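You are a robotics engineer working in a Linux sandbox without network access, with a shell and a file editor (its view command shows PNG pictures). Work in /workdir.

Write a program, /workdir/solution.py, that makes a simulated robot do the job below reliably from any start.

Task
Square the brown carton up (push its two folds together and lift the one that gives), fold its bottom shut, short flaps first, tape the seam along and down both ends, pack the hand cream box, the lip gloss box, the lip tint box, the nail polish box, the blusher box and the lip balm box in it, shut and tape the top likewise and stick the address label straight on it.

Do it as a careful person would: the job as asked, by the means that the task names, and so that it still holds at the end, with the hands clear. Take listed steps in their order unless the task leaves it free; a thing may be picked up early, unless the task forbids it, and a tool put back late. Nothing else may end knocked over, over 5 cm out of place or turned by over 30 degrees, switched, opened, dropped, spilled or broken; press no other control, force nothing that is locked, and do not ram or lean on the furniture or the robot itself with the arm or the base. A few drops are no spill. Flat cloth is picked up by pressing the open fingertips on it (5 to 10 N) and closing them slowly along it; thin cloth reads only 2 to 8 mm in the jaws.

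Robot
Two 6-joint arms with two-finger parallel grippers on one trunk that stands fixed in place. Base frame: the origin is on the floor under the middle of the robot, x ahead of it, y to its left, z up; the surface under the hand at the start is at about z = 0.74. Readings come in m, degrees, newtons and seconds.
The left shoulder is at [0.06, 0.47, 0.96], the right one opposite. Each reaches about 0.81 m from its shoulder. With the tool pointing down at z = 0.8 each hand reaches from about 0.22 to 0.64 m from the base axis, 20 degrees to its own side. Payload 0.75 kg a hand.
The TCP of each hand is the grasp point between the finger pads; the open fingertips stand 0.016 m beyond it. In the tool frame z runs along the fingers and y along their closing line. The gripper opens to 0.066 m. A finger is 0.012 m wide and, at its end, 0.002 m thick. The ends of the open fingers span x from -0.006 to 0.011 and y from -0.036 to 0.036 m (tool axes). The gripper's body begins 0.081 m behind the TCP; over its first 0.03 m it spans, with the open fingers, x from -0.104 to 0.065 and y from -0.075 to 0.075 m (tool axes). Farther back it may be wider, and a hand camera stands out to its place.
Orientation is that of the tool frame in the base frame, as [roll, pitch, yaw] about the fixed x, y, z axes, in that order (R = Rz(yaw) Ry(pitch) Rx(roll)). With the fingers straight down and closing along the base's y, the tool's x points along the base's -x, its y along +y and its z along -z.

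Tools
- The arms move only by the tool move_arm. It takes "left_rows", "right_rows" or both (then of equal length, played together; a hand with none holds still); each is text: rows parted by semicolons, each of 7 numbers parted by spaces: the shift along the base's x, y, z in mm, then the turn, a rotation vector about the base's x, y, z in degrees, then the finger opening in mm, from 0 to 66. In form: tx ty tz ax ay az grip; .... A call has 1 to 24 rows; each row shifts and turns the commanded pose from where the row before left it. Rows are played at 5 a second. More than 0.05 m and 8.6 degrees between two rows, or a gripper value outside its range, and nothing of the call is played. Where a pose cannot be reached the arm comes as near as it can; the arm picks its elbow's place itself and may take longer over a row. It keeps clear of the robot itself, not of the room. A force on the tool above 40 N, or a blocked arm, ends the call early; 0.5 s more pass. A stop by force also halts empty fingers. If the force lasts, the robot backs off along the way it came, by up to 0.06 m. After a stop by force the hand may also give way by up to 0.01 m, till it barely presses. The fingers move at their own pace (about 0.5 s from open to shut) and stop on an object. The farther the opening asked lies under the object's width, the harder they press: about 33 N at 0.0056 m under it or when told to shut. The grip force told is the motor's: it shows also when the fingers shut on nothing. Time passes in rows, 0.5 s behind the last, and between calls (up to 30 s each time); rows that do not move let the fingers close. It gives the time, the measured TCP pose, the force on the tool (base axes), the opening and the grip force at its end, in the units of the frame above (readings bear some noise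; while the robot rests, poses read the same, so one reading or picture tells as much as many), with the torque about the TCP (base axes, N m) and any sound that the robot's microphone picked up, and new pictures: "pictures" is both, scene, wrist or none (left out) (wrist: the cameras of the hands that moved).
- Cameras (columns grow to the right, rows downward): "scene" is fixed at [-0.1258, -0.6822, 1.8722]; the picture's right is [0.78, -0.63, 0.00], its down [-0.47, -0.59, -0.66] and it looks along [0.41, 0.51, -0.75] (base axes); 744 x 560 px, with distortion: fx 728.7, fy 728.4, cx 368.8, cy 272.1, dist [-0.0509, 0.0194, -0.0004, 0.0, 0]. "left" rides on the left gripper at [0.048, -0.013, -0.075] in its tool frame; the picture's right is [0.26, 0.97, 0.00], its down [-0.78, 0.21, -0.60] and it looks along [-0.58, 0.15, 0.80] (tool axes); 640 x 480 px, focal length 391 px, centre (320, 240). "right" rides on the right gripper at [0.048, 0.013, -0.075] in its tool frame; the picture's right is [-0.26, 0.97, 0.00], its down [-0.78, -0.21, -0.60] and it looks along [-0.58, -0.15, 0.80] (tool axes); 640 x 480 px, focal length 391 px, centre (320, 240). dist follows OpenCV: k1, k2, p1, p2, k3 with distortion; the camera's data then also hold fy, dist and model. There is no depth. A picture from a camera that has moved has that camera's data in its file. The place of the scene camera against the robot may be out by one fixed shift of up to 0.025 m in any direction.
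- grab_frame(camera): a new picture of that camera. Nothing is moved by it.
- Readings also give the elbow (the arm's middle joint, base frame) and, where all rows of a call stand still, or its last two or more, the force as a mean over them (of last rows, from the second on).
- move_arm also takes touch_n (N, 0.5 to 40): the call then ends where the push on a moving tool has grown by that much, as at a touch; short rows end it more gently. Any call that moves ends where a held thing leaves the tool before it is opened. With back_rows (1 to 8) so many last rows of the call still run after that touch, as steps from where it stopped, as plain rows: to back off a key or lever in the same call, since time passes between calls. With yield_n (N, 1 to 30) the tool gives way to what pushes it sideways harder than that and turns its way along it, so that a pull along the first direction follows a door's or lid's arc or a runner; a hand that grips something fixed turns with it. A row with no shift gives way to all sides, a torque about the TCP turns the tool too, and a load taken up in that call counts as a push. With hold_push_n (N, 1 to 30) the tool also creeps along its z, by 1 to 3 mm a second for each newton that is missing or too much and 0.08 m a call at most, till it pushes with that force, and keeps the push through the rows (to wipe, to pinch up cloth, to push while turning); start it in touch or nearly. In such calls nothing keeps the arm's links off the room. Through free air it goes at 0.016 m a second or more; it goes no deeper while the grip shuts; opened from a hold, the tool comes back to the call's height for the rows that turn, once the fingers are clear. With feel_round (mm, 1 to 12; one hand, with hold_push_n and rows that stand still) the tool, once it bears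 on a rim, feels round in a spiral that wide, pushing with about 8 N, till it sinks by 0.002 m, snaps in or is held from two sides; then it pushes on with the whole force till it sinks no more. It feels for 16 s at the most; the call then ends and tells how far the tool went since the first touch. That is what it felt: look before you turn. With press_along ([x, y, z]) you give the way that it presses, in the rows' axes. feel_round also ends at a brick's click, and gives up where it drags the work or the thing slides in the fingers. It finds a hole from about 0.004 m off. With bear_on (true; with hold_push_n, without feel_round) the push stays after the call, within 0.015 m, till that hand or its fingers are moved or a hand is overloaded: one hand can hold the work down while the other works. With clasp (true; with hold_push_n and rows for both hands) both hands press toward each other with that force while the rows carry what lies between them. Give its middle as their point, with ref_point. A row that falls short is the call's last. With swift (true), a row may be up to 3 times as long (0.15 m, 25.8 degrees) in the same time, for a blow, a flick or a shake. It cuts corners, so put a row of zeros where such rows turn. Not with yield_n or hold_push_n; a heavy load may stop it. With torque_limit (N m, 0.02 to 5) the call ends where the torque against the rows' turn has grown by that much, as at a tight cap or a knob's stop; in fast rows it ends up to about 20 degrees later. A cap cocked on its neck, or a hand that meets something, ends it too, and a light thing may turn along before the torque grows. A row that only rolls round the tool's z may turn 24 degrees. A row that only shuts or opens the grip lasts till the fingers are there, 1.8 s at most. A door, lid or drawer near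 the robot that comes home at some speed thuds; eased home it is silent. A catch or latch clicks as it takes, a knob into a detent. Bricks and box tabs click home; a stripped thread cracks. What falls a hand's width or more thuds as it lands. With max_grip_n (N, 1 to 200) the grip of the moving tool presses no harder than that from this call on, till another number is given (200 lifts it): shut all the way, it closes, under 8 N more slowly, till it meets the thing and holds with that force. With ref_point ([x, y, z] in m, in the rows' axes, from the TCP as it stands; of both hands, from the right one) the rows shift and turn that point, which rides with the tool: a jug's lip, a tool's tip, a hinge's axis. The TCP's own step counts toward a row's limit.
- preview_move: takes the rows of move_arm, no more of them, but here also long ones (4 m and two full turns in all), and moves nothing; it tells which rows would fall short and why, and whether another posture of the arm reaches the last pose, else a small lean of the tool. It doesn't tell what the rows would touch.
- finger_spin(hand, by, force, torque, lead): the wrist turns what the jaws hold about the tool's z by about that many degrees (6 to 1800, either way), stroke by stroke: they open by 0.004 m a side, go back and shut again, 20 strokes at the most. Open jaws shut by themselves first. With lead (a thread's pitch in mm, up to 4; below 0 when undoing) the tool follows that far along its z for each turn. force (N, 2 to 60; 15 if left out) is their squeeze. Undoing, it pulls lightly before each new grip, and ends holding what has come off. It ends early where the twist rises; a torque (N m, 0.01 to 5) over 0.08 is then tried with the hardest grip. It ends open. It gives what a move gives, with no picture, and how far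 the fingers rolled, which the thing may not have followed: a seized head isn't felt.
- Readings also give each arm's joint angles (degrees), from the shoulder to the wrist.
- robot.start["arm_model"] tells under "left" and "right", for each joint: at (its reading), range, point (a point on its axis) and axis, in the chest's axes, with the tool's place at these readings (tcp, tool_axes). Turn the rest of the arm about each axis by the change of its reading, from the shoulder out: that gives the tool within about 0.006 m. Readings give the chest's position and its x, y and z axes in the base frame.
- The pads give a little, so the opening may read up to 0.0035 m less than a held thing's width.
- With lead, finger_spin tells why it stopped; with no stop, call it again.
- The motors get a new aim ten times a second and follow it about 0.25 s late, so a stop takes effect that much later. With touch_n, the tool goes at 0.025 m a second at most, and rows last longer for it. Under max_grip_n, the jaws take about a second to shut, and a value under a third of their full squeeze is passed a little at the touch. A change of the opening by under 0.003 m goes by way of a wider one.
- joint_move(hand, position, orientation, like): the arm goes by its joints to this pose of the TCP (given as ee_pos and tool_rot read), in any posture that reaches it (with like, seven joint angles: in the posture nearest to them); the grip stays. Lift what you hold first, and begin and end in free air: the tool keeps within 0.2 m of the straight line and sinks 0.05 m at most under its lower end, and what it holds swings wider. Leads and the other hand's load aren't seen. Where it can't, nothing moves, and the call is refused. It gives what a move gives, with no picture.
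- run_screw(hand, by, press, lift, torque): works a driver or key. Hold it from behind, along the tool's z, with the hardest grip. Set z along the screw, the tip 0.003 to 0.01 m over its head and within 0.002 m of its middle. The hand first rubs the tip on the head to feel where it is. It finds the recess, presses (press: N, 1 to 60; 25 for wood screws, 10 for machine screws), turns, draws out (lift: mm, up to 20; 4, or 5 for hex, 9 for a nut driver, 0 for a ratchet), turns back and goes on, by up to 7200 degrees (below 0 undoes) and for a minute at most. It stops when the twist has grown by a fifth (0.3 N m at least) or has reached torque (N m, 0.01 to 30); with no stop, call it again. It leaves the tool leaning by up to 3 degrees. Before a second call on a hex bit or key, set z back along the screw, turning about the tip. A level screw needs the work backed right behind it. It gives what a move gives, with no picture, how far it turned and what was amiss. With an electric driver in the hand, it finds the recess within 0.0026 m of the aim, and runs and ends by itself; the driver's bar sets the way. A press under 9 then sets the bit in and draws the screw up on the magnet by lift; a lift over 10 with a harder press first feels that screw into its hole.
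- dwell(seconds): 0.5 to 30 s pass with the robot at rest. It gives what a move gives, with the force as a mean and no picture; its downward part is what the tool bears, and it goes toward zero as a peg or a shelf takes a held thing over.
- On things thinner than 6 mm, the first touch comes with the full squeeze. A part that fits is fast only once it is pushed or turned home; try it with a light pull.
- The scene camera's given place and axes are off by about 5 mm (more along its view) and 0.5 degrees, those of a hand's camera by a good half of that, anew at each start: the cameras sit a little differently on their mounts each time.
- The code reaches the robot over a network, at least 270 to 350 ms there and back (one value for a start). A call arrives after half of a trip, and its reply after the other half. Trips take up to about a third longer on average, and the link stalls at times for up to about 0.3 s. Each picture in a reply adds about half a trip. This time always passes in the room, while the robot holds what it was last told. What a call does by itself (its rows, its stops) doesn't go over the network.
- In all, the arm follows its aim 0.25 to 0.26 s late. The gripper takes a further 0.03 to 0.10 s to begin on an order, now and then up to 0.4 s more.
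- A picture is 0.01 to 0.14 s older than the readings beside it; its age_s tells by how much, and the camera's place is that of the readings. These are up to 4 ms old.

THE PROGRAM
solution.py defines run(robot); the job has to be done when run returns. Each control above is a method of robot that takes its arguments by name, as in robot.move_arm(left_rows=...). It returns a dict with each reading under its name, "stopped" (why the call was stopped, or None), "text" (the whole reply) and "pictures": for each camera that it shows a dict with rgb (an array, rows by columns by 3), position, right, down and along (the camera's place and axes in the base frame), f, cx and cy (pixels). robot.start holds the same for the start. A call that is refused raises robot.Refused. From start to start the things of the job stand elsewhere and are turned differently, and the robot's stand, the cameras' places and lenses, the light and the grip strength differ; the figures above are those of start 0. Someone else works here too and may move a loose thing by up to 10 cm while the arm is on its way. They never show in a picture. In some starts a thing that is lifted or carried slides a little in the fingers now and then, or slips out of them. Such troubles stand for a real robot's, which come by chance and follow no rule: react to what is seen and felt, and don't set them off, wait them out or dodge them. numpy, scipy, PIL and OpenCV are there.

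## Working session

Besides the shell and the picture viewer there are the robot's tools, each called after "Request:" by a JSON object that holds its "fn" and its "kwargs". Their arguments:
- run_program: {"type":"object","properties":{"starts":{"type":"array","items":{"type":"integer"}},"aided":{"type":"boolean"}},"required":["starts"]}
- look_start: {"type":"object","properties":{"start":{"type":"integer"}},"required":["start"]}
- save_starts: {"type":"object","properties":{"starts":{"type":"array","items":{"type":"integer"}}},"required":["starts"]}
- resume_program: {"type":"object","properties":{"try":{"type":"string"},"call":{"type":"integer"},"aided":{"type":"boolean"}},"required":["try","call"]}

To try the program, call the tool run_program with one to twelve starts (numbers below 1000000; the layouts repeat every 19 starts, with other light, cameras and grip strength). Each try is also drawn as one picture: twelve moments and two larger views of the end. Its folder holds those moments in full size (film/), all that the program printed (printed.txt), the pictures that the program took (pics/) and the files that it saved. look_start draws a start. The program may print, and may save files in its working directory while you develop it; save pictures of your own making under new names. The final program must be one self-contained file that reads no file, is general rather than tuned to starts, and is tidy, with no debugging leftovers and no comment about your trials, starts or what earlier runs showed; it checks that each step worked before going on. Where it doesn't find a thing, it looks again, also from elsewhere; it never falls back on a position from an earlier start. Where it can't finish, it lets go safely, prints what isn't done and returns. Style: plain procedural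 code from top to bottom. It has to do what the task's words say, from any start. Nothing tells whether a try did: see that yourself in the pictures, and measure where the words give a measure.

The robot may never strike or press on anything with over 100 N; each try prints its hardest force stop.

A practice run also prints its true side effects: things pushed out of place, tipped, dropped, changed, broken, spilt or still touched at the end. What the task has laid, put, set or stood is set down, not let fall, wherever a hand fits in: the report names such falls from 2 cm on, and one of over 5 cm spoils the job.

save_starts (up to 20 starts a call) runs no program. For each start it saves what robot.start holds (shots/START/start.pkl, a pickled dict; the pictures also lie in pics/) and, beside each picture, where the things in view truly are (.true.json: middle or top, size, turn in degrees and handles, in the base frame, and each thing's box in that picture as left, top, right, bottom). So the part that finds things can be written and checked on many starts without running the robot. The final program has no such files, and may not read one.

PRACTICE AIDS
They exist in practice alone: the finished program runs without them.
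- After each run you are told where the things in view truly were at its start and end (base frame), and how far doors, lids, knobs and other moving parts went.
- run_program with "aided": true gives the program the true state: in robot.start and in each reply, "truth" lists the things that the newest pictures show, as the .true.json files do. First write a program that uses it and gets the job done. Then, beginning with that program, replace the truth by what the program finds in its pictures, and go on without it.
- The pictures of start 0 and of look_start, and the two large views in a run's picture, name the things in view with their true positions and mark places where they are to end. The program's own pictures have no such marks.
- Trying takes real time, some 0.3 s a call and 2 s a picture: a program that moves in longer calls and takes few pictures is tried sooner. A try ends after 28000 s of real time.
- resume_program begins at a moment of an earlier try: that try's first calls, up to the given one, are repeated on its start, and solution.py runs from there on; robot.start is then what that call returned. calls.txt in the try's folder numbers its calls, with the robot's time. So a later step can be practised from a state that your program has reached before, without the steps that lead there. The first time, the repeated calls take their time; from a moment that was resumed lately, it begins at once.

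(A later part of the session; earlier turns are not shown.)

```bash
cd /workdir/dev; cat c_plan.py d_edges.py e_survey.py f_see.py
```

```text
# ---------------------------------------------------------------- keeping clear

# Balls (x, y, z, radius) that cover a finger, and the rest of the hand, in tool axes.
FINGER_BALLS = np.array([[3, 2, 11, 6], [2, 5, -4, 10], [0, 9, -24, 16], [0, 11, -50, 24]]) / 1000
HAND_BALLS = np.array([[0, y, -94, 22] for y in (-58, -29, 0, 29, 58)]
                      + [[50, 0, -90, 18], [28, 0, -95, 20], [-97, 0, -115, 30], [-60, 0, -112, 24],
                         [-8, 0, -125, 34], [-8, 0, -162, 34], [0, 0, -200, 36]]) / 1000
DOWN = tool(-EZ, x=-EX)
LIFTS = ((0.05, 0), (0, 0.05), (0.1, 0), (0.07, 0.07), (0.15, 0))


def block(centre, yaw, half):
    """An upright box, in the form that boards() gives."""
    return np.array([centre], float), rot_z(yaw).T[None], np.array([half], float)


def joined(boxes):
    return tuple(np.concatenate(part) for part in zip(*boxes))


FURNITURE = joined([block((0.5, 0, TABLE - 0.5), 0, (1, 2, 0.5)), block((-0.3, 0, 0.33), 0, (0.5, 2, 0.5)),
                    block((0, 0, 1.9), 0, (2, 2, 0.5)),
                    (np.array([[0.80, 0, 0.85]]), rot_y(rad(20)).T[None], np.array([[0.12, 0.45, 0.25]]))])


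def balls_of(hand, q, opening=None, fingers=True):
    """Balls that cover the arm, the hand and what it holds."""
    p, R, points, _ = chain(hand, q)
    gap = vec(0, (S["grip"][hand] if opening is None else opening) / 2, 0, 0)
    local = [HAND_BALLS]
    if fingers:
        local += [FINGER_BALLS + gap, (FINGER_BALLS + gap) * (1, -1, 1, 1), S["held"][hand]]
    local = np.vstack(local)
    forearm = np.linspace(points[3], points[2], 7)[1:]
    return np.vstack([np.column_stack([p + local[:, :3] @ R.T, local[:, 3]]),
                      np.column_stack([forearm, np.full(6, 0.036)])])


def surroundings(leave_out=()):
    """Boxes for the furniture and for all things whose place is known."""
    things = dict(S["things"], **({"carton": box_boards(S["box"])} if "box" in S else {}))
    return joined([FURNITURE] + [boxes for name, boxes in things.items() if name not in leave_out])


def gap_to_boxes(balls, boxes):
    centres, axes, halves = boxes
    beyond = np.abs((balls[None, :, :3] - centres[:, None]) @ axes.transpose(0, 2, 1)) - halves[:, None]
    return (norm(np.maximum(beyond, 0), axis=2) + np.minimum(beyond.max(2), 0) - balls[:, 3]).min()


def gap_between(a, b):
    return (norm(a[:, None, :3] - b[None, :, :3], axis=2) - a[:, 3:] - b[:, 3]).min()


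def other_hand(hand):
    return HANDS[hand == "left"]


def finer(poses, step=0.03):
    """The poses, with more between them."""
    result = poses[:1]
    for a, b in zip(poses, poses[1:]):
        count = rows_needed(a, b, step * 5)
        result += [between(a, b, (k + 1) / count) for k in range(count)]
    return result


def merit(paths, opening=None, leave_out=(), step=0.03):
    """How much room the joints and the hands' bodies have along paths; below 0 they won't do."""
    boxes, worst, swept = surroundings(leave_out), np.inf, {}
    for h, path in paths.items():
        track = track_through(h, finer(path, step))
        if track is None:
            return -1.0
        worst = min(worst, 0.1 * min(room_in_joints(q) for q in track),
                    *(gap_to_boxes(balls_of(h, q, fingers=False), boxes) for q in track))
        swept[h] = [balls_of(h, ik(h, *pose), opening) for pose in path]
    if len(paths) == 2:
        worst = min(worst, *(gap_between(a, b) for a, b in zip(swept["left"], swept["right"])))
    return worst


def best_of(candidates, enough=0.02, **options):
    """Of several sets of paths, the first with enough room, or else the one with the most."""
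    best = (0.0, None)
    for paths in candidates:
        best = max(best, (merit(paths, **options), paths), key=lambda item: item[0])
        if best[0] >= enough:
            break
    if best[1] is None:
        raise Unfinished("the hands have no room for their next move")
    return best[1]


def way_to(hand, goal, beside, opening, apart, margin=0.02):
    """Postures to go through to reach a goal, clear of the things and of the other arm's balls."""
    boxes, start = surroundings(), S["q"][hand]

    def gap(q):
        balls = balls_of(hand, q, opening)
        return min(gap_to_boxes(balls, boxes), gap_between(balls, beside) - apart)

    def length(a, b):
        return np.abs((b - a) * (0.6, 0.5, 0.4, 0.2, 0.22, 0.13)).sum()

    def free(a, b):
        for t in np.linspace(0, 1, int(length(a, b) / 0.025) + 3)[1:-1]:
            q = a + (b - a) * t
            if gap(q) < min(margin, *(g - 0.004 + 0.05 * length(q, end) for end, g in ends)):
                return False
        return True

    def raised(q):
        p, R = fk(hand, q)
        return [r for r in (ik(hand, p + up * EZ - back * R[:, 2], R) for up, back in LIFTS) if r is not None]

    def shortened(way):
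        k = next(k for k in range(len(way) - 1, 0, -1) if k == 1 or free(way[0], way[k]))
        return way[k:] if k == len(way) - 1 else way[k:k + 1] + shortened(way[k:])

    ends = [(start, gap(start)), (goal, gap(goal))]
    if free(start, goal):
        return [goal]
    random = np.random.default_rng(0)
    trees, hints = ([[start]], [[goal]]), (raised(start), raised(goal))
    for attempt in range(600):
        own = attempt % 2
        if hints[own]:
            q = hints[own].pop(0)
        else:
            q = start + (goal - start) * random.uniform() + rad([0, -25, -5, 0, 0, 0]) * random.uniform(0, 2)
            q = np.clip(q + random.normal(size=6) * (0.2 + attempt / 500), *LIMITS.T)
        if gap(q) > margin:
            branch, rest = (min(trees[k], key=lambda way: length(way[-1], q)) for k in (own, 1 - own))
            if free(branch[-1], q):
                trees[own].append(branch + [q])
                if free(q, rest[-1]):
                    return shortened((branch + [q] + rest[::-1])[::1 - 2 * own])
    return None


def ways_to(goals, wide, apart):
    """Free ways for the hands to their goals, in an order in which they can go one by one."""
    for order in (list(goals), list(goals)[::-1])[:len(goals)]:
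        at, ways = dict(S["q"]), {}
        for h in order:
            o = other_hand(h)
            ways[h], at[h] = way_to(h, goals[h], balls_of(o, at[o], wide[o]), wide[h], apart), goals[h]
        if all(way is not None for way in ways.values()):
            return ways
    return None


def in_step(ways, wide):
    """Whether both hands can go their ways at the same time."""
    tracks = {h: joint_track(h, ways[h]) for h in ways}
    return len(ways) == 2 and all(
        gap_between(*(balls_of(h, t[min(k, len(t) - 1)], wide[h]) for h, t in tracks.items())) > 0.03
        for k in range(max(map(len, tracks.values()))))


def rise(hand, by=0.05):
    """Lift a hand straight up, if it can."""
    goal = shifted(aim(hand), by * EZ)
    if track_through(hand, finer([aim(hand), goal]), rad(4)) is not None:
        move({hand: [goal]}, 0.08)


def let_go(hand, opening=0.066, up=0.07):
    """Open the fingers and lift the empty hand."""
    S["push"][hand], S["held"][hand] = np.zeros(3), np.zeros((0, 4))
    S["source"].pop(hand, None)
    set_grip(hand, opening)
    rise(hand, up)


def travel(goals, grip=None, **options):
    """Take one hand or both to postures through free air. After a stop they rise and go again, farther apart."""
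    grip = {h: (grip or {}).get(h, S["grip"][h]) for h in goals}
    wide = {h: max(S["grip"][h], grip.get(h, 0)) for h in HANDS}
    for attempt in range(4):
        ways = ways_to(goals, wide, 0.02 + 0.015 * attempt)
        if ways is not None:
            for part in [ways] if attempt == 0 and in_step(ways, wide) else [{h: ways[h]} for h in ways]:
                if not swing(part, grip, rest=1, **options):
                    break
                for h in part:
                    trim(h)
            else:
                return
        for h in goals:
            rise(h)
    raise Unfinished("there is no free way for the hands")


def enter(paths, grip=None, **options):
    """Take the hands to the first poses of their paths."""
    goals = {h: ik(h, *path[0], rad(3)) for h, path in paths.items()}
    if any(q is None for q in goals.values()):
        raise Unfinished("a place is out of reach")
    travel(goals, grip, **options)


def parked(hand):
    return ik(hand, vec(0.30, 0.50 * SIDE[hand], 1.06), DOWN)


def park(*hands):
    travel({h: parked(h) for h in hands})


def viewing_posture(hand, eye, target, beside):
    """A posture in which the hand's camera sees the target, from as near to eye as the arm has room."""
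    boxes = surroundings()
    for back in (0, 0.03, 0.06, 0.1, 0.15):
        place = eye + back * unit(SHOULDER[hand] + 0.15 * EZ - eye)
        options = []
        for roll in rad(np.arange(0, 360, 20)):
            axes = tool(target - place, y=heading(bearing(place - SHOULDER[hand])) + 0.5 * EZ) @ rot_z(roll)
            R = axes @ turn(-0.15 * EX) @ CAMERA_AXES[hand].T
            q = ik(hand, place - R @ CAMERA_AT[hand], R, -0.06)
            if q is not None:
                balls = balls_of(hand, q, 0.066)
                if min(gap_to_boxes(balls, boxes), gap_between(balls, beside) - 0.025) > 0.025:
                    options.append(q)
        if options:
            return min(options, key=lambda q: np.abs(q - S["q"][hand]).sum() + abs(q[3]))
    return parked(hand)


def look(views):
    """Pictures by the hands' cameras, each from an eye toward a target."""
    at = {h: parked(h) if h in views else S["q"][h] for h in HANDS}
    for h, (eye, target) in views.items():
        at[h] = viewing_posture(h, eye, target, balls_of(other_hand(h), at[other_hand(h)], 0.066))
    travel({h: at[h] for h in views}, {h: 0.066 for h in views if h not in S["source"]}, pictures="wrist")
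    taken = {h: snap(h) for h in sorted(views, key=lambda h: h not in S["reply"]["pictures"])}
    return [taken[h] for h in views]


# ---------------------------------------------------------------- fitting shapes to the edges in pictures

def edge_field(shot, blur):
    """The picture's edges as doubled-angle vectors, so that text and grain cancel where they are blurred."""
    if "edges" not in shot:
        logs = np.log(cv2.GaussianBlur(shot["rgb"].astype(np.float32), (0, 0), 1.0) + 30)
        chroma = cv2.GaussianBlur(logs @ np.float32([[1, 4.5], [0, -5.85], [-1, 1.35]]), (0, 0), 1.0)
        layers = np.dstack([1.25 * logs.mean(2), chroma])
        dx, dy = (cv2.Sobel(layers, cv2.CV_32F, *order) / 8 for order in ((1, 0), (0, 1)))
        thin = cv2.Canny(*(np.clip(d * 4000, -3e4, 3e4).astype(np.int16) for d in (dx, dy)), 45, 80, L2gradient=True)
        field = ((dx + 1j * dy) ** 2).sum(2)
        length = np.maximum(abs(np.cos(np.angle(field) / 2)), abs(np.sin(np.angle(field) / 2)))
        field *= (thin > 0) * (S["fingers"][shot["name"]] == 0) / (abs(field) + 0.02 ** 2) / length
        shot["edges"] = {0: np.dstack([field.real, field.imag]).astype(np.float32)}
    if blur not in shot["edges"]:
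        field = cv2.GaussianBlur(shot["edges"][0], (0, 0), blur) * (2.5 * blur)
        shot["edges"][blur] = field / np.maximum(norm(field, axis=2, keepdims=True), 1)
    return shot["edges"][blur]


def box_shape(boxes, spacing=0.012):
    """A shape: points on edges, the edges' directions there, and the boxes that may hide them."""
    key = (boxes[2].tobytes(), spacing)
    if key not in EDGE_SAMPLES:
        EDGE_SAMPLES[key] = edge_samples(boxes[2], spacing)
    index, local, axis = EDGE_SAMPLES[key]
    return on_boxes(boxes, index, local), boxes[1][index, axis], boxes


EDGE_SAMPLES = {}


def in_sight(shot, cam, points, boxes):
    """Which points lie in the picture, hidden neither by the boxes nor by the camera's own fingers."""
    clear = sample(S["fingers"][shot["name"]], project(cam, points), 1.0) == 0
    return clear & ((points - cam["at"]) @ cam["axes"][:, 2] > 0.04) & (first_hit(boxes, cam["at"], points) > 0.997)


def edge_score(shots, shape, blur, seen=None, shifts=np.zeros((1, 3))):
    """The share of a shape's visible edges that lie on edges in the pictures, for each shift of it."""
    points, along, boxes = shape
    total, count = 0.0, 20
    for k, shot in enumerate(shots):
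        cam = shot["camera"]
        keep = in_sight(shot, cam, points, boxes) if seen is None else seen[k]
        t = (project(cam, points[keep] + along[keep] * 1e-4) - project(cam, points[keep])) @ (1, 1j)
        normal = -t ** 2 / (abs(t) ** 2 + 1e-4)
        pixels, field = project(cam, points[keep] + shifts[:, None]), edge_field(shot, blur)
        fit = sample(field[..., 0], pixels, 0.0) * normal.real + sample(field[..., 1], pixels, 0.0) * normal.imag
        total, count = total + np.maximum(fit, -0.1).sum(1), count + keep.sum()
    return total / count


def grid(reach, step):
    """Shifts on the table within a circle."""
    line = np.arange(-int(reach / step), int(reach / step) + 1) * step
    return np.array([(a, b, 0) for a in line for b in line if np.hypot(a, b) <= reach + step / 3])


def scan(shots, model, starts, shifts, blur, count=4):
    """The best few of all starts, each with the shift of its first two numbers that suits it best."""
    found = []
    for x in starts:
        scores = edge_score(shots, model(x), blur, shifts=shifts)
        found.append((scores.max(), np.r_[x[:2] + shifts[scores.argmax(), :2], x[2:]]))
    return [x for _, x in sorted(found, key=lambda item: -item[0])[:count]]


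def refine(shots, model, x, steps, blurs=(3, 1.5)):
    """Adjust a model's numbers until its edges lie on those in the pictures. Returns the score and them."""
    for blur in blurs:
        points, _, boxes = model(x)
        seen = [in_sight(s, s["camera"], points, boxes) for s in shots]
        scale = np.array(steps) * blur
        result = minimize(lambda u: -edge_score(shots, model(x + u * scale), blur, seen)[0], np.zeros(len(x)), method="Nelder-Mead",
                          options=dict(initial_simplex=np.vstack([np.zeros(len(x)), np.eye(len(x))]) - 0.2,
                                       xatol=0.1, fatol=0.002, maxfev=50 * len(x)))
        x = x + result.x * scale
    return -result.fun, x


def best_fit(shots, model, starts, steps):
    return max((refine(shots, model, x, steps) for x in starts), key=lambda item: item[0])


# ---------------------------------------------------------------- first look

def hand_points(p, R):
    """A few points on the outside of the gripper and its cameras."""
    local = [(0, 0.036, TIP), (0, -0.036, TIP), (0.065, 0, -0.08), (-0.104, 0, -0.085), (-0.1, 0, -0.125),
             (0.025, 0.075, -0.08), (0.025, -0.075, -0.08), (-0.025, 0.075, -0.08), (-0.025, -0.075, -0.08)]
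    return p + np.array(local) @ R.T


def clear_above(hand, q0, q1, floor):
    """Whether the gripper keeps above a height, and off the card, on a way by the joints."""
    points = np.vstack([hand_points(*fk(hand, q0 + (q1 - q0) * t)) for t in np.linspace(0, 1, 12)])
    return points[:, 2].min() > floor and np.all(points[:, 0] < 0.60 + 0.4 * np.minimum(points[:, 2] - TABLE, 0.3))


def view_posture(hand, eye, target, roll):
    """A posture that looks at the target from eye, or from a place nearer to the shoulder."""
    for back in np.arange(0, 0.21, 0.03):
        place = eye - back * heading(bearing(eye - SHOULDER[hand]))
        for share in (1, 0.6, 0.2):
            q = ik(hand, *view_pose(hand, place, target, roll * share))
            if q is not None and q[4] > 0.3 and abs(q[3]) < 1.5 and q[2] > 0.65 and clear_above(hand, q, q, 0.87):
                return q
    return None


def vote_on_flat(shots):
    """The place of the flat carton that most pictures agree on."""
    found = [search_flat(s, camera(s)) for s in shots]

    def backers(place):
        return [(p, score) for p, score in found
                if norm(flat_middle(p) - flat_middle(place)) < 0.06 and abs(wrap(p[2] - place[2])) < rad(20)]

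    best = max((backers(p) for p, _ in found), key=lambda group: sum(score for _, score in group))
    yaw = bearing(sum(heading(p[2]) for p, _ in best))
    return vec(*(np.mean([flat_middle(p) for p, _ in best], 0) - 0.07 * heading(yaw))[:2], yaw)


def survey_shots():
    """Pictures of the middle of the table by each hand, in postures that differ as much as may be."""
    middle, shots = vec(0.42, 0.02, TABLE), []
    for h in HANDS:
        s = SIDE[h]
        views = (((-0.04, 0.22 * s, 0.29), 0), ((0.02, 0.12 * s, 0.28), -70 * s), ((-0.08, 0.10 * s, 0.27), 20 * s),
                 ((-0.16, 0.02 * s, 0.28), 90 * s), ((-0.19, 0.12 * s, 0.25), 0))
        for shift, roll in views:
            q = view_posture(h, middle + shift, middle, rad(roll))
            if q is not None and clear_above(h, S["q"][h], q, 0.85):
                swing({h: [q]}, rest=2, pictures="wrist")
                shots.append(snap(h))
                if len(shots) == 1:
                    middle = np.clip(flat_middle(vote_on_flat(shots)), (0.34, -0.1, TABLE), (0.5, 0.1, TABLE))
        swing({h: [parked(h)]})
    return shots


def survey():
    """Find the flat carton and calibrate both arms and their cameras on it."""
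    for h in HANDS:
        if not (jump(h, parked(h)) or jump(h, parked(h))):
            raise Unfinished("the %s arm does not move" % h)
    for least in (45, 40, 25):
        shots = survey_shots()
        parts, place, fits = calibrate(shots, vote_on_flat(shots[::2]))
        if np.sort(fits)[1] >= least:
            break
    else:
        raise Unfinished("the flat carton is not to be seen")
    for h, (offset, mount) in parts.items():
        S["mount"][h], S["offset"][h], S["q"][h] = mount, offset, S["q"][h] + offset
        S["fingers"][h] = finger_mask([s for s in shots if s["name"] == h])
    S["flat"] = place


# ---------------------------------------------------------------- looking at the carton

def both_views(target, height=0.27):
    """Pictures of a place by the hands that are empty, each from its own side."""
    return look({h: (target + vec(-0.08, 0.17 * SIDE[h], height), target) for h in HANDS if h not in S["source"]})


def see_flat():
    """Measure the flat carton's place anew."""
    shots = both_views(flat_middle(S["flat"]))
    place, _ = max((search_flat(s, camera(s), S["flat"], 0.16) for s in shots), key=lambda found: found[1])
    for reach in (10, 6, 3):
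        matches = [flat_matches(s, camera(s), flat_carton(*place), reach) for s in shots]
        place = least_squares(lambda x: np.concatenate([misfit(camera(s), flat_carton(*x), m) * 3 / reach
                                                        for s, m in zip(shots, matches)]), place, np.ones(3), steps=2)
    S["flat"] = place


def posed(box, x):
    """The carton at (x, y), turned about the vertical and sheared."""
    return dict(box, at=vec(x[0], x[1], box["at"][2] + (np.sin(x[3]) - np.sin(box["shear"])) * SHORT / 2 * box["R"][2, 2]),
                R=rot_z(x[2]) @ box["R"], shear=x[3])


def fit_flaps(shots, box, flaps):
    """The carton with some of its flaps at the angles that the pictures show."""
    for flap in flaps:
        def score(angle):
            trial = box_boards(dict(box, flaps=np.where(np.arange(8) == flap, angle, box["flaps"])))
            points, along, _ = box_shape(tuple(part[4 + flap:5 + flap] for part in trial), 0.006)
            return edge_score(shots, (points, along, trial), 2)[0] - 0.04 * abs(angle - box["flaps"][flap])

        box = dict(box, flaps=np.where(np.arange(8) == flap, max(rad(np.arange(-90, 103, 3)), key=score), box["flaps"]))
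    return box


def fit_box(shots, box, reach, turns, shears, flaps):
    """The carton's pose in some pictures, searched for round a guess, and how well it fits."""
    def model(x):
        return box_shape(box_boards(posed(box, x)))

    steps = (0.001, 0.001, 0.01, 0.01 * (len(shears) > 1))
    starts = [vec(*box["at"][:2], a, shear) for a in rad(turns) for shear in box["shear"] + rad(shears) if shear > 0]
    _, x = best_fit(shots, model, scan(shots, model, starts, grid(reach, 0.007), 5), steps)
    box = fit_flaps(shots, posed(box, x), flaps)
    score, x = refine(shots, model, vec(*x[:2], 0, x[3]), steps)
    return score, posed(box, x)


def see_box(flaps=(), shears=(0,), others=()):
    """Measure the carton's pose anew, and the angles of some flaps. It may have come to other poses than expected."""
    guesses, target = [S["box"], *others], S["box"]["at"]
    for least, height in ((0.34, 0.29), (0.3, 0.33), (0.24, 0.26)):
        shots = both_views(target, height)
        fits = [fit_box(shots, S["box"], 0.035, np.arange(-12, 13, 4), shears, flaps)]
        if fits[0][0] < 0.45:
            fits += [fit_box(shots, box, 0.14, np.arange(-45, 46, 5), shears, flaps) for box in guesses]
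        score, box = max(fits, key=lambda fit: fit[0] + 0.05 * (norm(fit[1]["at"] - S["box"]["at"]) < 0.04))
        centred = norm(box["at"] - target) < 0.07
        if score > least:
            S["box"], target = box, box["at"]
            if centred:
                return
    raise Unfinished("the carton is not to be seen")
```

```bash
cd /workdir/dev; cat g_handle.py h_square.py
```

```text
# ---------------------------------------------------------------- moving the carton with both hands

SPRING, CREASE = rad(50), (0.32, 0.16)
OUTER = vec(LONG / 2 + BOARD, DEEP / 2, SHORT / 2 + BOARD)


def box_boards(box):
    """The twelve boards of a carton given by its middle, axes, shear and flap angles."""
    up = vec(np.cos(box["shear"]), 0, np.sin(box["shear"]))
    return boards(box["at"] - box["R"] @ up * SHORT / 2, box["R"], box["shear"], box["flaps"])


def box_corners(box):
    centres, axes, halves = box_boards(box)
    signs = np.array([[a, b, c] for a in (-1, 1) for b in (-1, 1) for c in (-1, 1)])
    return (centres[:, None] + np.einsum("si,bi,bij->bsj", signs, halves, axes)).reshape(-1, 3)


def carried(pose, before, after):
    """A pose that moves along with the carton."""
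    R = after["R"] @ before["R"].T
    return after["at"] + R @ (pose[0] - before["at"]), R @ pose[1]


def long_axis(box):
    """The direction of the seam, pointing to the left."""
    return box["R"][:, 0] * np.sign(box["R"][1, 0])


def upside_down(box):
    return box["R"][2, 1] < -0.7


def standing(box):
    return abs(box["R"][2, 1]) > 0.7


def clasp_path(stations, hand, offset, lean, angle, flip, swivel, share):
    """A hand's way to an end wall of the carton, along with it through the stations, and off it again.

    The hand is swivelled off the wall's normal and follows a share of the carton's turn."""
    box = stations[0]
    normal = long_axis(box) * SIDE[hand]
    point, across = box["at"] + normal * OUTER[0] + offset, np.cross(EZ, long_axis(box))
    lean = across * np.cos(lean) + EZ * np.sin(lean)
    R = tool(-rot_z(swivel) @ normal * np.cos(angle) - lean * np.sin(angle), x=-flip * lean)
    way = [tip_pose(carried((point, R), box, s)[0], turn(share * turn_of(s["R"] @ box["R"].T)) @ R, (0.003 - 0.005 * flip, 0, TIP))
           for s in stations]
    last = stations[-1]["R"] @ box["R"].T @ normal
    return [shifted(way[0], 0.025 * normal + 0.02 * EZ)] + way + [shifted(way[-1], 0.02 * last + 0.02 * EZ)]


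def clasp(stations, offset, attitudes, opening, force):
    """Clasp the carton's end walls between the fingertips of both hands and take it through some poses."""
    stations, paths = [S["box"]] + stations, {}
    for h in HANDS:
        paths.update(best_of(({h: clasp_path(stations, h, offset, *a)} for a in attitudes), leave_out=("carton",)))
    enter(paths, {h: opening for h in HANDS})
    move({h: paths[h][1:2] for h in HANDS}, 0.05)
    for k, station in enumerate(stations):
        axis = station["R"] @ stations[0]["R"].T @ long_axis(stations[0])
        S["push"] = {h: -force * SIDE[h] * axis for h in HANDS}
        move({h: [paths[h][k + 1]] for h in HANDS}, 0.1, rest=0 if k else 2)
    relax()
    move({h: paths[h][-1:] for h in HANDS}, 0.05)
    S["box"] = resting(stations[-1])


def shove(place, seam):
    """Bring the standing carton to a place, with its seam along a heading. Open flaps are kept off the table."""
    box = S["box"]
    angle, lift = 1.08 * wrap(seam - bearing(long_axis(box))), 0.004 * upside_down(box)
    count = 1 + int(abs(angle) / rad(22))
    stations = [dict(box, R=rot_z(angle * k / count) @ box["R"],
                     at=box["at"] + (place - box["at"]) * (1, 1, 0) * k / count + lift * EZ) for k in range(1, count + 1)]
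    attitudes = [(np.pi / 2, rad(a), 1, angle / 2 + rad(off), 0) for off in (0, -10, -20, -30, 10, -40, -50) for a in (55, 62, 70)]
    clasp(stations + [resting(stations[-1])], 0.022 * EZ, attitudes, 0.0, 4.0)


def tumble(place):
    """Turn the carton over by a quarter, its upper side away from the robot.

    Its own weight swings it round between the fingertips, so the hands turn less than it does."""
    box = S["box"]
    axis = long_axis(box)
    stations = []
    for share, gap in ((0, 0.008), (0.33, 0.012), (0.67, 0.012), (1, 0.012), (1, -0.002)):
        R = rot_z(share * wrap(np.pi / 2 - bearing(axis))) @ turn(axis * share * np.pi / 2) @ box["R"]
        stations.append(resting(dict(box, R=R, at=box["at"] + share * (place - box["at"])), gap))
    attitudes = [(rad(lean), rad(a), flip, 0, 0.88) for flip in (1, -1) for a in (45, 35, 55) for lean in (90, 75, 60, 45)]
    clasp(stations, 0.038 * np.cross(EZ, axis), attitudes, 0.04, 5.0)


def hinge(box, flap):
    """A flap's hinge: its middle, and the directions along it, along the open flap and into the carton."""
    centres, axes, _ = box_boards(dict(box, flaps=np.zeros(8)))
    along, out, inward = axes[4 + flap]
    return centres[4 + flap] - out * FLAP / 2, along, out, inward


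def resting(box, gap=0.0):
    """The carton raised or lowered until its lowest corner is a gap above the table."""
    return dict(box, at=box["at"] + EZ * (TABLE + gap - box_corners(box)[:, 2].min()))


def stand_up(place, yaw):
    """Pinch the uppermost flap that faces the robot and stand the lying carton on its other end."""
    box = S["box"]
    flap = max(range(8), key=lambda k: hinge(box, k)[0][2] - hinge(box, k)[2][0])
    middle, along, out, inward = hinge(box, flap)
    axis = unit(np.cross(out, EZ))
    stations = []
    for share, gap in ((0.4, 0.004), (0.7, 0.01), (1, 0.015), (1, -0.003)):
        R = rot_z(share * wrap(yaw - bearing(axis))) @ turn(axis * share * np.pi / 2) @ box["R"]
        stations.append(resting(dict(box, R=R, at=box["at"] + share * (place - box["at"])), gap))
    candidates = []
    for pitch in rad([24, 32, 40]):
        for skew in rad([20, -20, 27, -27, 35, -35, 5, -5, 48, -48]):
            for h in sorted(HANDS, key=lambda h: -SIDE[h] * (middle[1] - 0.02)):
                for flip in (1, -1):
                    R = tool(along * np.sin(skew) - out * np.cos(skew), y=flip * inward)
                    grasp, first = (tip_pose(middle + out * (FLAP - 0.024), turn(axis * a) @ R) for a in (0, pitch))
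                    way = [shifted(first, -0.04 * first[1][:, 2]), first] + [carried(grasp, box, s) for s in stations]
                    candidates.append({h: way + [shifted(way[-1], -0.045 * way[-1][1][:, 2])]})
    paths = best_of(candidates, 0.012, leave_out=("carton",))
    (h, path), = paths.items()
    travel({h: ik(h, *path[0]), other_hand(h): parked(other_hand(h))}, {h: 0.05})
    move({h: path[1:2]}, 0.06)
    set_grip(h, 0)
    for pose in path[2:-1]:
        move({h: [pose]}, 0.1)
    set_grip(h, 0.05)
    move({h: path[-1:]}, 0.06)
    S["box"] = resting(stations[-1])


def upper_flaps(box):
    """The short and the long flaps at the end of the carton that is up."""
    first = 0 if upside_down(box) else 4
    return [first + 1, first + 3], [first, first + 2]


def on_flap(box, flap, angle, radius, face=1):
    """A point on the outer (1) or inner (-1) face of a flap that is folded in by an angle."""
    middle, _, out, inward = hinge(box, flap)
    c, s = np.cos(angle), np.sin(angle)
    return middle + radius * (out * c + inward * s) + face * BOARD / 2 * (out * s - inward * c)


def flap_push(box, flap, angle, radius, face):
    """The force that it takes to hold a flap at an angle."""
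    _, _, out, inward = hinge(box, flap)
    moment = CREASE[flap % 2] * face * np.clip(2 * face * (angle - box["flaps"][flap]) / SPRING, 0, 1)
    return (inward * np.cos(angle) - out * np.sin(angle)) * moment / radius


def flap_path(box, flap, hand, steps, face, slant, roll):
    """The closed fingers' way to a flap, along with it through steps of (angle, radius, lean), and off it."""
    _, along, _, inward = hinge(box, flap)
    sideways = along * np.copysign(1, along[1]) * SIDE[hand] * np.tan(slant)
    way = []
    for angle, radius, lean in steps:
        point = on_flap(box, flap, rad(angle), radius, face)
        if face > 0 > angle:
            point = on_flap(box, flap, rad(angle), FLAP) - (FLAP - radius) * EZ
        R = tool(inward * np.tan(rad(lean)) - EZ - sideways, x=-inward if (flap % 2 == 1) == (face > 0) else inward) @ rot_z(roll)
        toward = face * (inward * np.cos(rad(angle)) - EZ * np.sin(rad(angle)))
        way.append(tip_pose(point, R, (0.003 + 0.005 * np.clip(4 * toward @ R[:, 0], -1, 1), 0, TIP)))
    back = [shifted(pose, 0.004 * EZ) for pose in way[-2:-5:-1]]
    return [shifted(way[0], 0.05 * EZ)] + way + back + [shifted(back[-1], 0.07 * EZ - 0.02 * R[:, 2])]


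def bend_pair(pair, steps, face, attitudes, seconds):
    """Bend two facing flaps at once, one with each hand, so that the light carton stays put.

    Inside the carton, a finger that its flap holds up is pressed down the harder."""
    box = S["box"]

    def best_ways(hand, flap):
        ways = [flap_path(box, flap, hand, steps, face, *rad(attitude)) for attitude in attitudes]
        return sorted(ways, key=lambda way: -min(merit({hand: way}, 0.0, ("carton",)), 0.008))[:5]

    candidates = []
    for left, right in (pair, pair[::-1]):
        if hinge(box, left)[0][1] > hinge(box, right)[0][1] - 0.1:
            ways = best_ways("left", left), best_ways("right", right)
            candidates += [(a + b, {"left": ways[0][a], "right": ways[1][b]}) for a in range(5) for b in range(5)]
    paths = best_of((paths for _, paths in sorted(candidates, key=lambda item: item[0])), 0.008, opening=0.0, leave_out=("carton",))
    flaps = {h: min(pair, key=lambda k: norm(hinge(box, k)[0] - paths[h][1][0])) for h in HANDS}
    enter(paths, {h: 0.0 for h in HANDS})
    harder = {h: 0.0 for h in HANDS}
    for k, (angle, radius, _) in enumerate(steps):
        harder = {h: np.clip(harder[h] + 1000 * lag(h)[2], 0, 12) * (angle > 100) for h in HANDS}
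        S["push"] = {h: flap_push(box, flaps[h], rad(angle), radius, face) - harder[h] * EZ for h in HANDS}
        move({h: [paths[h][k + 1]] for h in HANDS}, 0.06)
        if max(norm(lag(h)) for h in HANDS) > 0.026:
            break
    else:
        call("dwell", seconds=seconds)
    relax()
    move({h: paths[h][len(steps) + 1:] for h in HANDS}, 0.08)
    box["flaps"][pair] = rad(steps[-1][0]) - face * SPRING


def lead_in(pair, lean):
    """Steps that gather two flaps from wherever they stand until they are upright."""
    first = deg(S["box"]["flaps"][pair].min()) - 24
    return [(angle, 0.056, lean) for angle in np.linspace(min(first, -15), 0, 2 + int(abs(first) / 35))]


def fold_short_flaps():
    """Push both short flaps in, and on past their place, so that they stay shut."""
    pair = upper_flaps(S["box"])[0]
    steps = [(20, 0.055, 35), (45, 0.052, 35), (70, 0.047, 35), (95, 0.04, 35), (130, 0.025, 30), (148, 0.022, 25), (151, 0.022, 24)]
    bend_pair(pair, lead_in(pair, 35) + steps, 1, [(slant, 0) for slant in (0, 6, -6, 12, -12)], 12)


def fold_long_flaps():
    """Press both long flaps shut once; they spring half open again."""
    pair = upper_flaps(S["box"])[1]
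    steps = [(20, 0.056, 30), (45, 0.052, 30), (70, 0.048, 30), (92, 0.044, 30)]
    bend_pair(pair, lead_in(pair, 30) + steps, 1, [(slant, roll) for roll in (0, -20, 20, -40, 40) for slant in (0, 15, 30)], 12)


def spread_pair(pair):
    """Bend two facing flaps outward, to make room for the hand."""
    steps = [(angle, 0.058, 0) for angle in (20, 0, -30, -60, -90, -118)]
    slants = (0, 10, -10, 20, -20) if pair[0] % 2 else (16, 20, 24, 28, 35)
    bend_pair(pair, steps, -1, [(slant, 0) for slant in slants], 8)


# ---------------------------------------------------------------- squaring the carton

def room_for(points, radius=0.0):
    """How far points on the table are from the trays, the card and the robot's stand."""
    balls = np.column_stack([points[:, :2], np.full(len(points), TABLE + 0.006), np.full(len(points), radius)])
    flat = [(c * (1, 1, 0) + (TABLE + 0.006) * EZ, a, h + EZ) for c, a, h in S["things"].values()]
    return min(gap_to_boxes(balls, joined(flat)), points[:, 0].min() - 0.2)


def rim(middle, yaw, half):
    """Points round a rectangle on the table."""
    grid = [(a, b) for a in np.linspace(-1, 1, 7) for b in np.linspace(-1, 1, 7) if max(abs(a), abs(b)) == 1]
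    return middle[:2] + (np.array(grid) * half) @ rot_z(yaw)[:2, :2].T


def flat_middle(place):
    return vec(*place[:2], TABLE) + 0.07 * heading(place[2])


def flat_room(middle, yaw, folds=True):
    """The room that the flat carton, and the fingers at its folds, have."""
    room = min(room_for(rim(middle, yaw, (0.17, 0.12))), 0.015)
    if folds:
        fingers = np.vstack([rim(middle + s * heading(yaw), yaw, (0.001, 0.022)) for s in (-0.197, 0.197)])
        roll = norm((middle + 0.17 * heading(yaw) - S["gun"][0] - S["gun"][1] @ ROLL)[:2]) - 0.105
        room = min(room, room_for(fingers), roll)
    return room


def drag_flat(middle, yaw):
    """Press on the flat carton with both hands and slide it to a place."""
    start, angle = flat_middle(S["flat"]), wrap(yaw - S["flat"][2])
    count = 1 + int(abs(angle) / rad(16))
    candidates = []
    for first in rad(90) - angle / 2 + rad([0, -15, 15, -30, 30]):
        reach = 0.135 if abs(np.cos(first - S["flat"][2])) > 0.7 else 0.095
        candidates.append({})
        for h in HANDS:
            R = tool(-EZ - 0.3 * SIDE[h] * EY, x=-SIDE[h] * EY)
            way = [tip_pose(start + t * (middle - start) + SIDE[h] * reach * heading(first + t * angle) + 0.007 * EZ, R)
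                   for t in np.linspace(0, 1, count + 1)]
            candidates[-1][h] = [shifted(way[0], 0.04 * EZ)] + way + [shifted(way[-1], 0.06 * EZ)]
    paths = best_of(candidates, opening=0.0, leave_out=("carton",))
    enter(paths, {h: 0.0 for h in HANDS})
    for k in range(1, count + 2):
        S["push"] = {h: -4.5 * EZ + (k > 1) * 2.5 * unit(paths[h][k][0] - paths[h][k - 1][0]) for h in HANDS}
        move({h: [paths[h][k]] for h in HANDS}, 0.06, rest=1 if k in (1, count + 1) else 0)
    relax()
    move({h: paths[h][-1:] for h in HANDS}, 0.08)
    S["flat"] = vec(*(middle - 0.07 * heading(yaw))[:2], yaw)


def lay_flat_out():
    """Slide the flat carton to where it has room, with the fold that gives on the right."""
    spots = [vec(x, y, TABLE) for x in (0.39, 0.41, 0.43, 0.45) for y in np.arange(-0.15, 0.12, 0.004)]

    def worth(middle, yaw):
        return flat_room(middle, yaw) - 0.03 * norm(middle[:2] - (0.43, 0)) - 0.02 * abs(wrap(yaw + np.pi / 2))

    goal = max(((p, rad(yaw)) for p in spots for yaw in (-100, -95, -90, -85, -80)), key=lambda place: worth(*place))
    for _ in range(6):
        now = flat_middle(S["flat"]), S["flat"][2]
        if worth(*now) > worth(*goal) - 0.007 and norm(now[0] - goal[0]) < 0.03 and abs(wrap(now[1] - goal[1])) < rad(12):
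            return
        angle = wrap(goal[1] - now[1])
        if abs(angle) > rad(55):
            yaw = now[1] + angle / 2
            drag_flat(max(spots, key=lambda p: flat_room(p, yaw, False) - 0.03 * norm(p - goal[0])), yaw)
        else:
            drag_flat(*goal)
        see_flat()


def fold_hands(height):
    """For each hand at its fold: its axes, the fingertip's corner that pushes, and that corner's height.

    The carton only opens if it is pushed near its hinges. The right one is off the table,
    so the right hand is rolled until one finger on the table holds the other at that height."""
    X, hands = heading(S["flat"][2]), {}
    for h, tilt, slew, rolls in (("left", 15, 0, [0]), ("right", 10, 10, np.arange(-20, 0, 0.2))):
        toward = X * SIDE[h]
        upright = tool(toward * np.sin(rad(tilt)) - EZ * np.cos(rad(tilt)), x=toward)
        toe = vec(0.0095, 0.013 * (h == "right"), TIP)
        options = [rot_z(rad(slew)) @ turn(toward * rad(roll)) @ upright for roll in rolls]
        heights = [R[2] @ (toe - (-0.002, -toe[1], TIP)) for R in options]
        k = np.abs(np.array(heights) - height).argmin()
        hands[h] = options[k], toe, heights[k]
    return hands


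def at_folds(hands, angle, gap=0.0, lift=0.0):
    """Both hands' poses at the folds, when the right wall stands at an angle. They lean back as it grows.

    For the last degrees the left fold is lifted, or its wall would meet the hand's camera."""
    X, origin = heading(S["flat"][2]), vec(*S["flat"][:2], TABLE + lift)
    c, s, rise = np.cos(rad(angle)), np.sin(rad(angle)), 0.002 * max(0, angle - 62)
    places = {"left": -X * (np.sqrt(LONG ** 2 - rise ** 2) - LONG / 2 + gap + BOARD * s) + rise * EZ,
              "right": X * (LONG / 2 + SHORT * c + gap) + EZ * SHORT * (s - np.sin(rad(2)))}
    leans = {"left": rad(angle - 2) / 10 + 3.5 * rise, "right": -rad(angle - 2) / 4}
    return {h: [tip_pose(origin + places[h] + EZ * up, turn(np.cross(X, EZ) * leans[h]) @ R, toe)]
            for h, (R, toe, up) in hands.items()}


def toes(hands):
    return {h: where(h)[0] + where(h)[1] @ toe for h, (_, toe, _) in hands.items()}


def raise_fold(height, strength, first):
    """Push the two folds together and lift the right one until the walls stand. Returns the angle they got to."""
    X, hands = heading(S["flat"][2]), fold_hands(height)
    enter(at_folds(hands, first, 0.006, 0.05), {h: 0.022 for h in HANDS})
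    move(at_folds(hands, first, 0.006, 0.015), 0.06, rest=1)
    for h in HANDS:
        trim(h)
    S["push"] = {"left": -3 * EZ, "right": -3 * EZ * (first < 4)}
    move(at_folds(hands, first, 0.005, -0.001), 0.02, rest=1)
    steps = [(7, 12), (7, strength), (13, strength - 1), (20, 11.5), (28, 10), (37, 8), (49, 6.5), (62, 5.5), (70, 5.5), (78, 6), (86, 6)]
    steps = [(first, 5), (first, min(12, 12.5 - first / 5))] + [step for step in steps if step[0] > first]
    for angle, force in steps:
        down = 2 if angle < 4 else angle / 30
        S["push"] = {"left": force * X + (down if angle > 62 else -3) * EZ, "right": -force * X - down * EZ}
        held = move(at_folds(hands, angle), 0.03, rest=angle < 15)
        span = toes(hands)["right"] - toes(hands)["left"]
        excess = norm(span - X * (LONG + BOARD * np.sin(rad(angle)))) - SHORT if angle <= 62 else 0.0
        if not (held and -0.02 < excess < 0.011):
            if excess > 0:
                S["push"] = {"left": 5 * X - 3 * EZ, "right": -5 * X}
                move(at_folds(hands, first), 0.04)
            relax()
            move(at_folds(hands, first, 0.008, 0.07), 0.06)
            return angle
    call("dwell", seconds=5)
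    for angle, force in ((74, 4), (62, 2), (54, 1)):
        S["push"] = {"left": force * X, "right": -force * X - force / 2 * EZ}
        move(at_folds(hands, angle), 0.05)
    S["flat"][:2] = (toes(hands)["left"] + X * (LONG / 2 + BOARD))[:2]
    relax()
    move(at_folds(hands, 48, 0.008, 0.003), 0.05)
    move(at_folds(hands, 48, 0.02, 0.05), 0.08)
    return steps[-1][0]


def lying_open(place, shear):
    """The carton lying where the flat one did, with its walls raised by an angle."""
    up = heading(place[2]) * np.cos(shear) + EZ * np.sin(shear)
    return dict(at=vec(*place[:2], TABLE + BOARD) + up * SHORT / 2, R=rot_z(place[2]), shear=shear, flaps=np.zeros(8))


def flat_place(box):
    """The place of the wall that the open carton lies on."""
    return vec(*box_boards(box)[0][0, :2], bearing(box["R"][:, 0]))


def sheared(box, shear):
    return dict(box, shear=shear)


def pinch_path(states, hand, offset, lean, flip):
    """A hand's way down on a long flap of the standing carton, along with it, and off it again."""
    flap = max(upper_flaps(states[0])[1], key=lambda k: hinge(states[0], k)[0][1] * SIDE[hand])
    side = long_axis(states[0]) * SIDE[hand]
    R = tool(-EZ * np.cos(lean) - side * np.sin(lean), x=flip * side)
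    way = [tip_pose(on_flap(s, flap, 0, FLAP - 0.024, 0) + side * offset, R) for s in states]
    return [shifted(way[0], 0.05 * EZ + 0.02 * side)] + way + [shifted(way[-1], 0.05 * EZ + 0.02 * side)]


def set_creases():
    """Pinch both long flaps of the standing carton and shear it well past square, so that it stays square."""
    box = S["box"]
    lifted = resting(box, 0.004)
    angles = [*np.linspace(deg(box["shear"]), 138, 6)[1:], 122, 106]
    states = [box] + [sheared(lifted, rad(a)) for a in angles] + [sheared(box, rad(91))]
    paths = best_of(({h: pinch_path(states, h, offset, rad(lean), flip) for h in HANDS}
                     for offset in (0.06, 0.07) for lean in (35, 42, 28) for flip in (1, -1)), leave_out=("carton",), opening=0.0)
    enter(paths, {h: 0.05 for h in HANDS})
    move({h: paths[h][1:2] for h in HANDS}, 0.05, rest=1)
    play({h: [(S["q"][h], 0.0)] * 3 for h in HANDS})
    for k, state in enumerate(states[1:]):
        strain = np.clip((state["shear"] - (box["shear"] if k < 5 else rad(92))) / rad(44), 0, 1)
        pull = unit(paths["right"][k + 2][0] - paths["left"][k + 2][0])
        S["push"] = {h: 4.5 * strain * SIDE[h] * pull for h in HANDS}
        move({h: [paths[h][k + 2]] for h in HANDS}, 0.05)
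        if k == 4:
            call("dwell", seconds=4)
    relax()
    play({h: [(S["q"][h], 0.04)] * 3 for h in HANDS})
    move({h: paths[h][-1:] for h in HANDS}, 0.06)
    S["box"] = sheared(box, rad(92))


def bench(rightmost=-0.04):
    """The place between the trays where the carton stands to be folded and packed."""
    places = [vec(0.385, y, TABLE) for y in np.arange(rightmost, 0.08, 0.005)]
    return max(places, key=lambda p: min(room_for(rim(p, np.pi / 2, OUTER[[0, 2]])), 0.075)
               + min(room_for(rim(p, np.pi / 2, OUTER[[0, 2]])), 0.02) - 0.7 * abs(p[1] - 0.025))


def open_flat_carton():
    """Raise the walls until the carton lies there as a leaning tube."""
    first = 2
    for height, strength in ((0.0073, 15), (0.0065, 17), (0.0078, 18), (0.006, 19), (0.007, 19), (0.0082, 19), (0.0065, 19)):
        if first == 2:
            lay_flat_out()
        reached = raise_fold(height, strength, first)
        if max(reached - 44, first) > 6:
            S["box"] = lying_open(S["flat"], rad(max(reached - 36, first)))
            see_box(shears=(-40, -32, -24, -16, -8, 0, 8))
            if S["box"]["shear"] > rad(34):
                return
            S["flat"], first = flat_place(S["box"]), deg(S.pop("box")["shear"])
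        if first < 6:
            first = 2
            see_flat()
    raise Unfinished("the fold does not give")


def stand_on_bench():
    """Stand the lying carton on its far end."""
    for _ in range(3):
        lying = S["box"]
        stand_up(bench(), rad(90))
        open_end = range(4, 8) if S["box"]["R"][2, 1] > 0 else range(4)
        see_box(open_end, (-6, 0, 6) if lying["shear"] < rad(80) else (0,), [lying])
        if standing(S["box"]):
            return
    raise Unfinished("the carton does not stand")


def square_carton():
    open_flat_carton()
    stand_on_bench()
    for _ in range(3):
        set_creases()
        see_box(range(4), (-30, -20, -12, -6, 0, 6))
        if S["box"]["shear"] > rad(86):
            return
    if S["box"]["shear"] < rad(80):
        raise Unfinished("the carton does not stay square")
```

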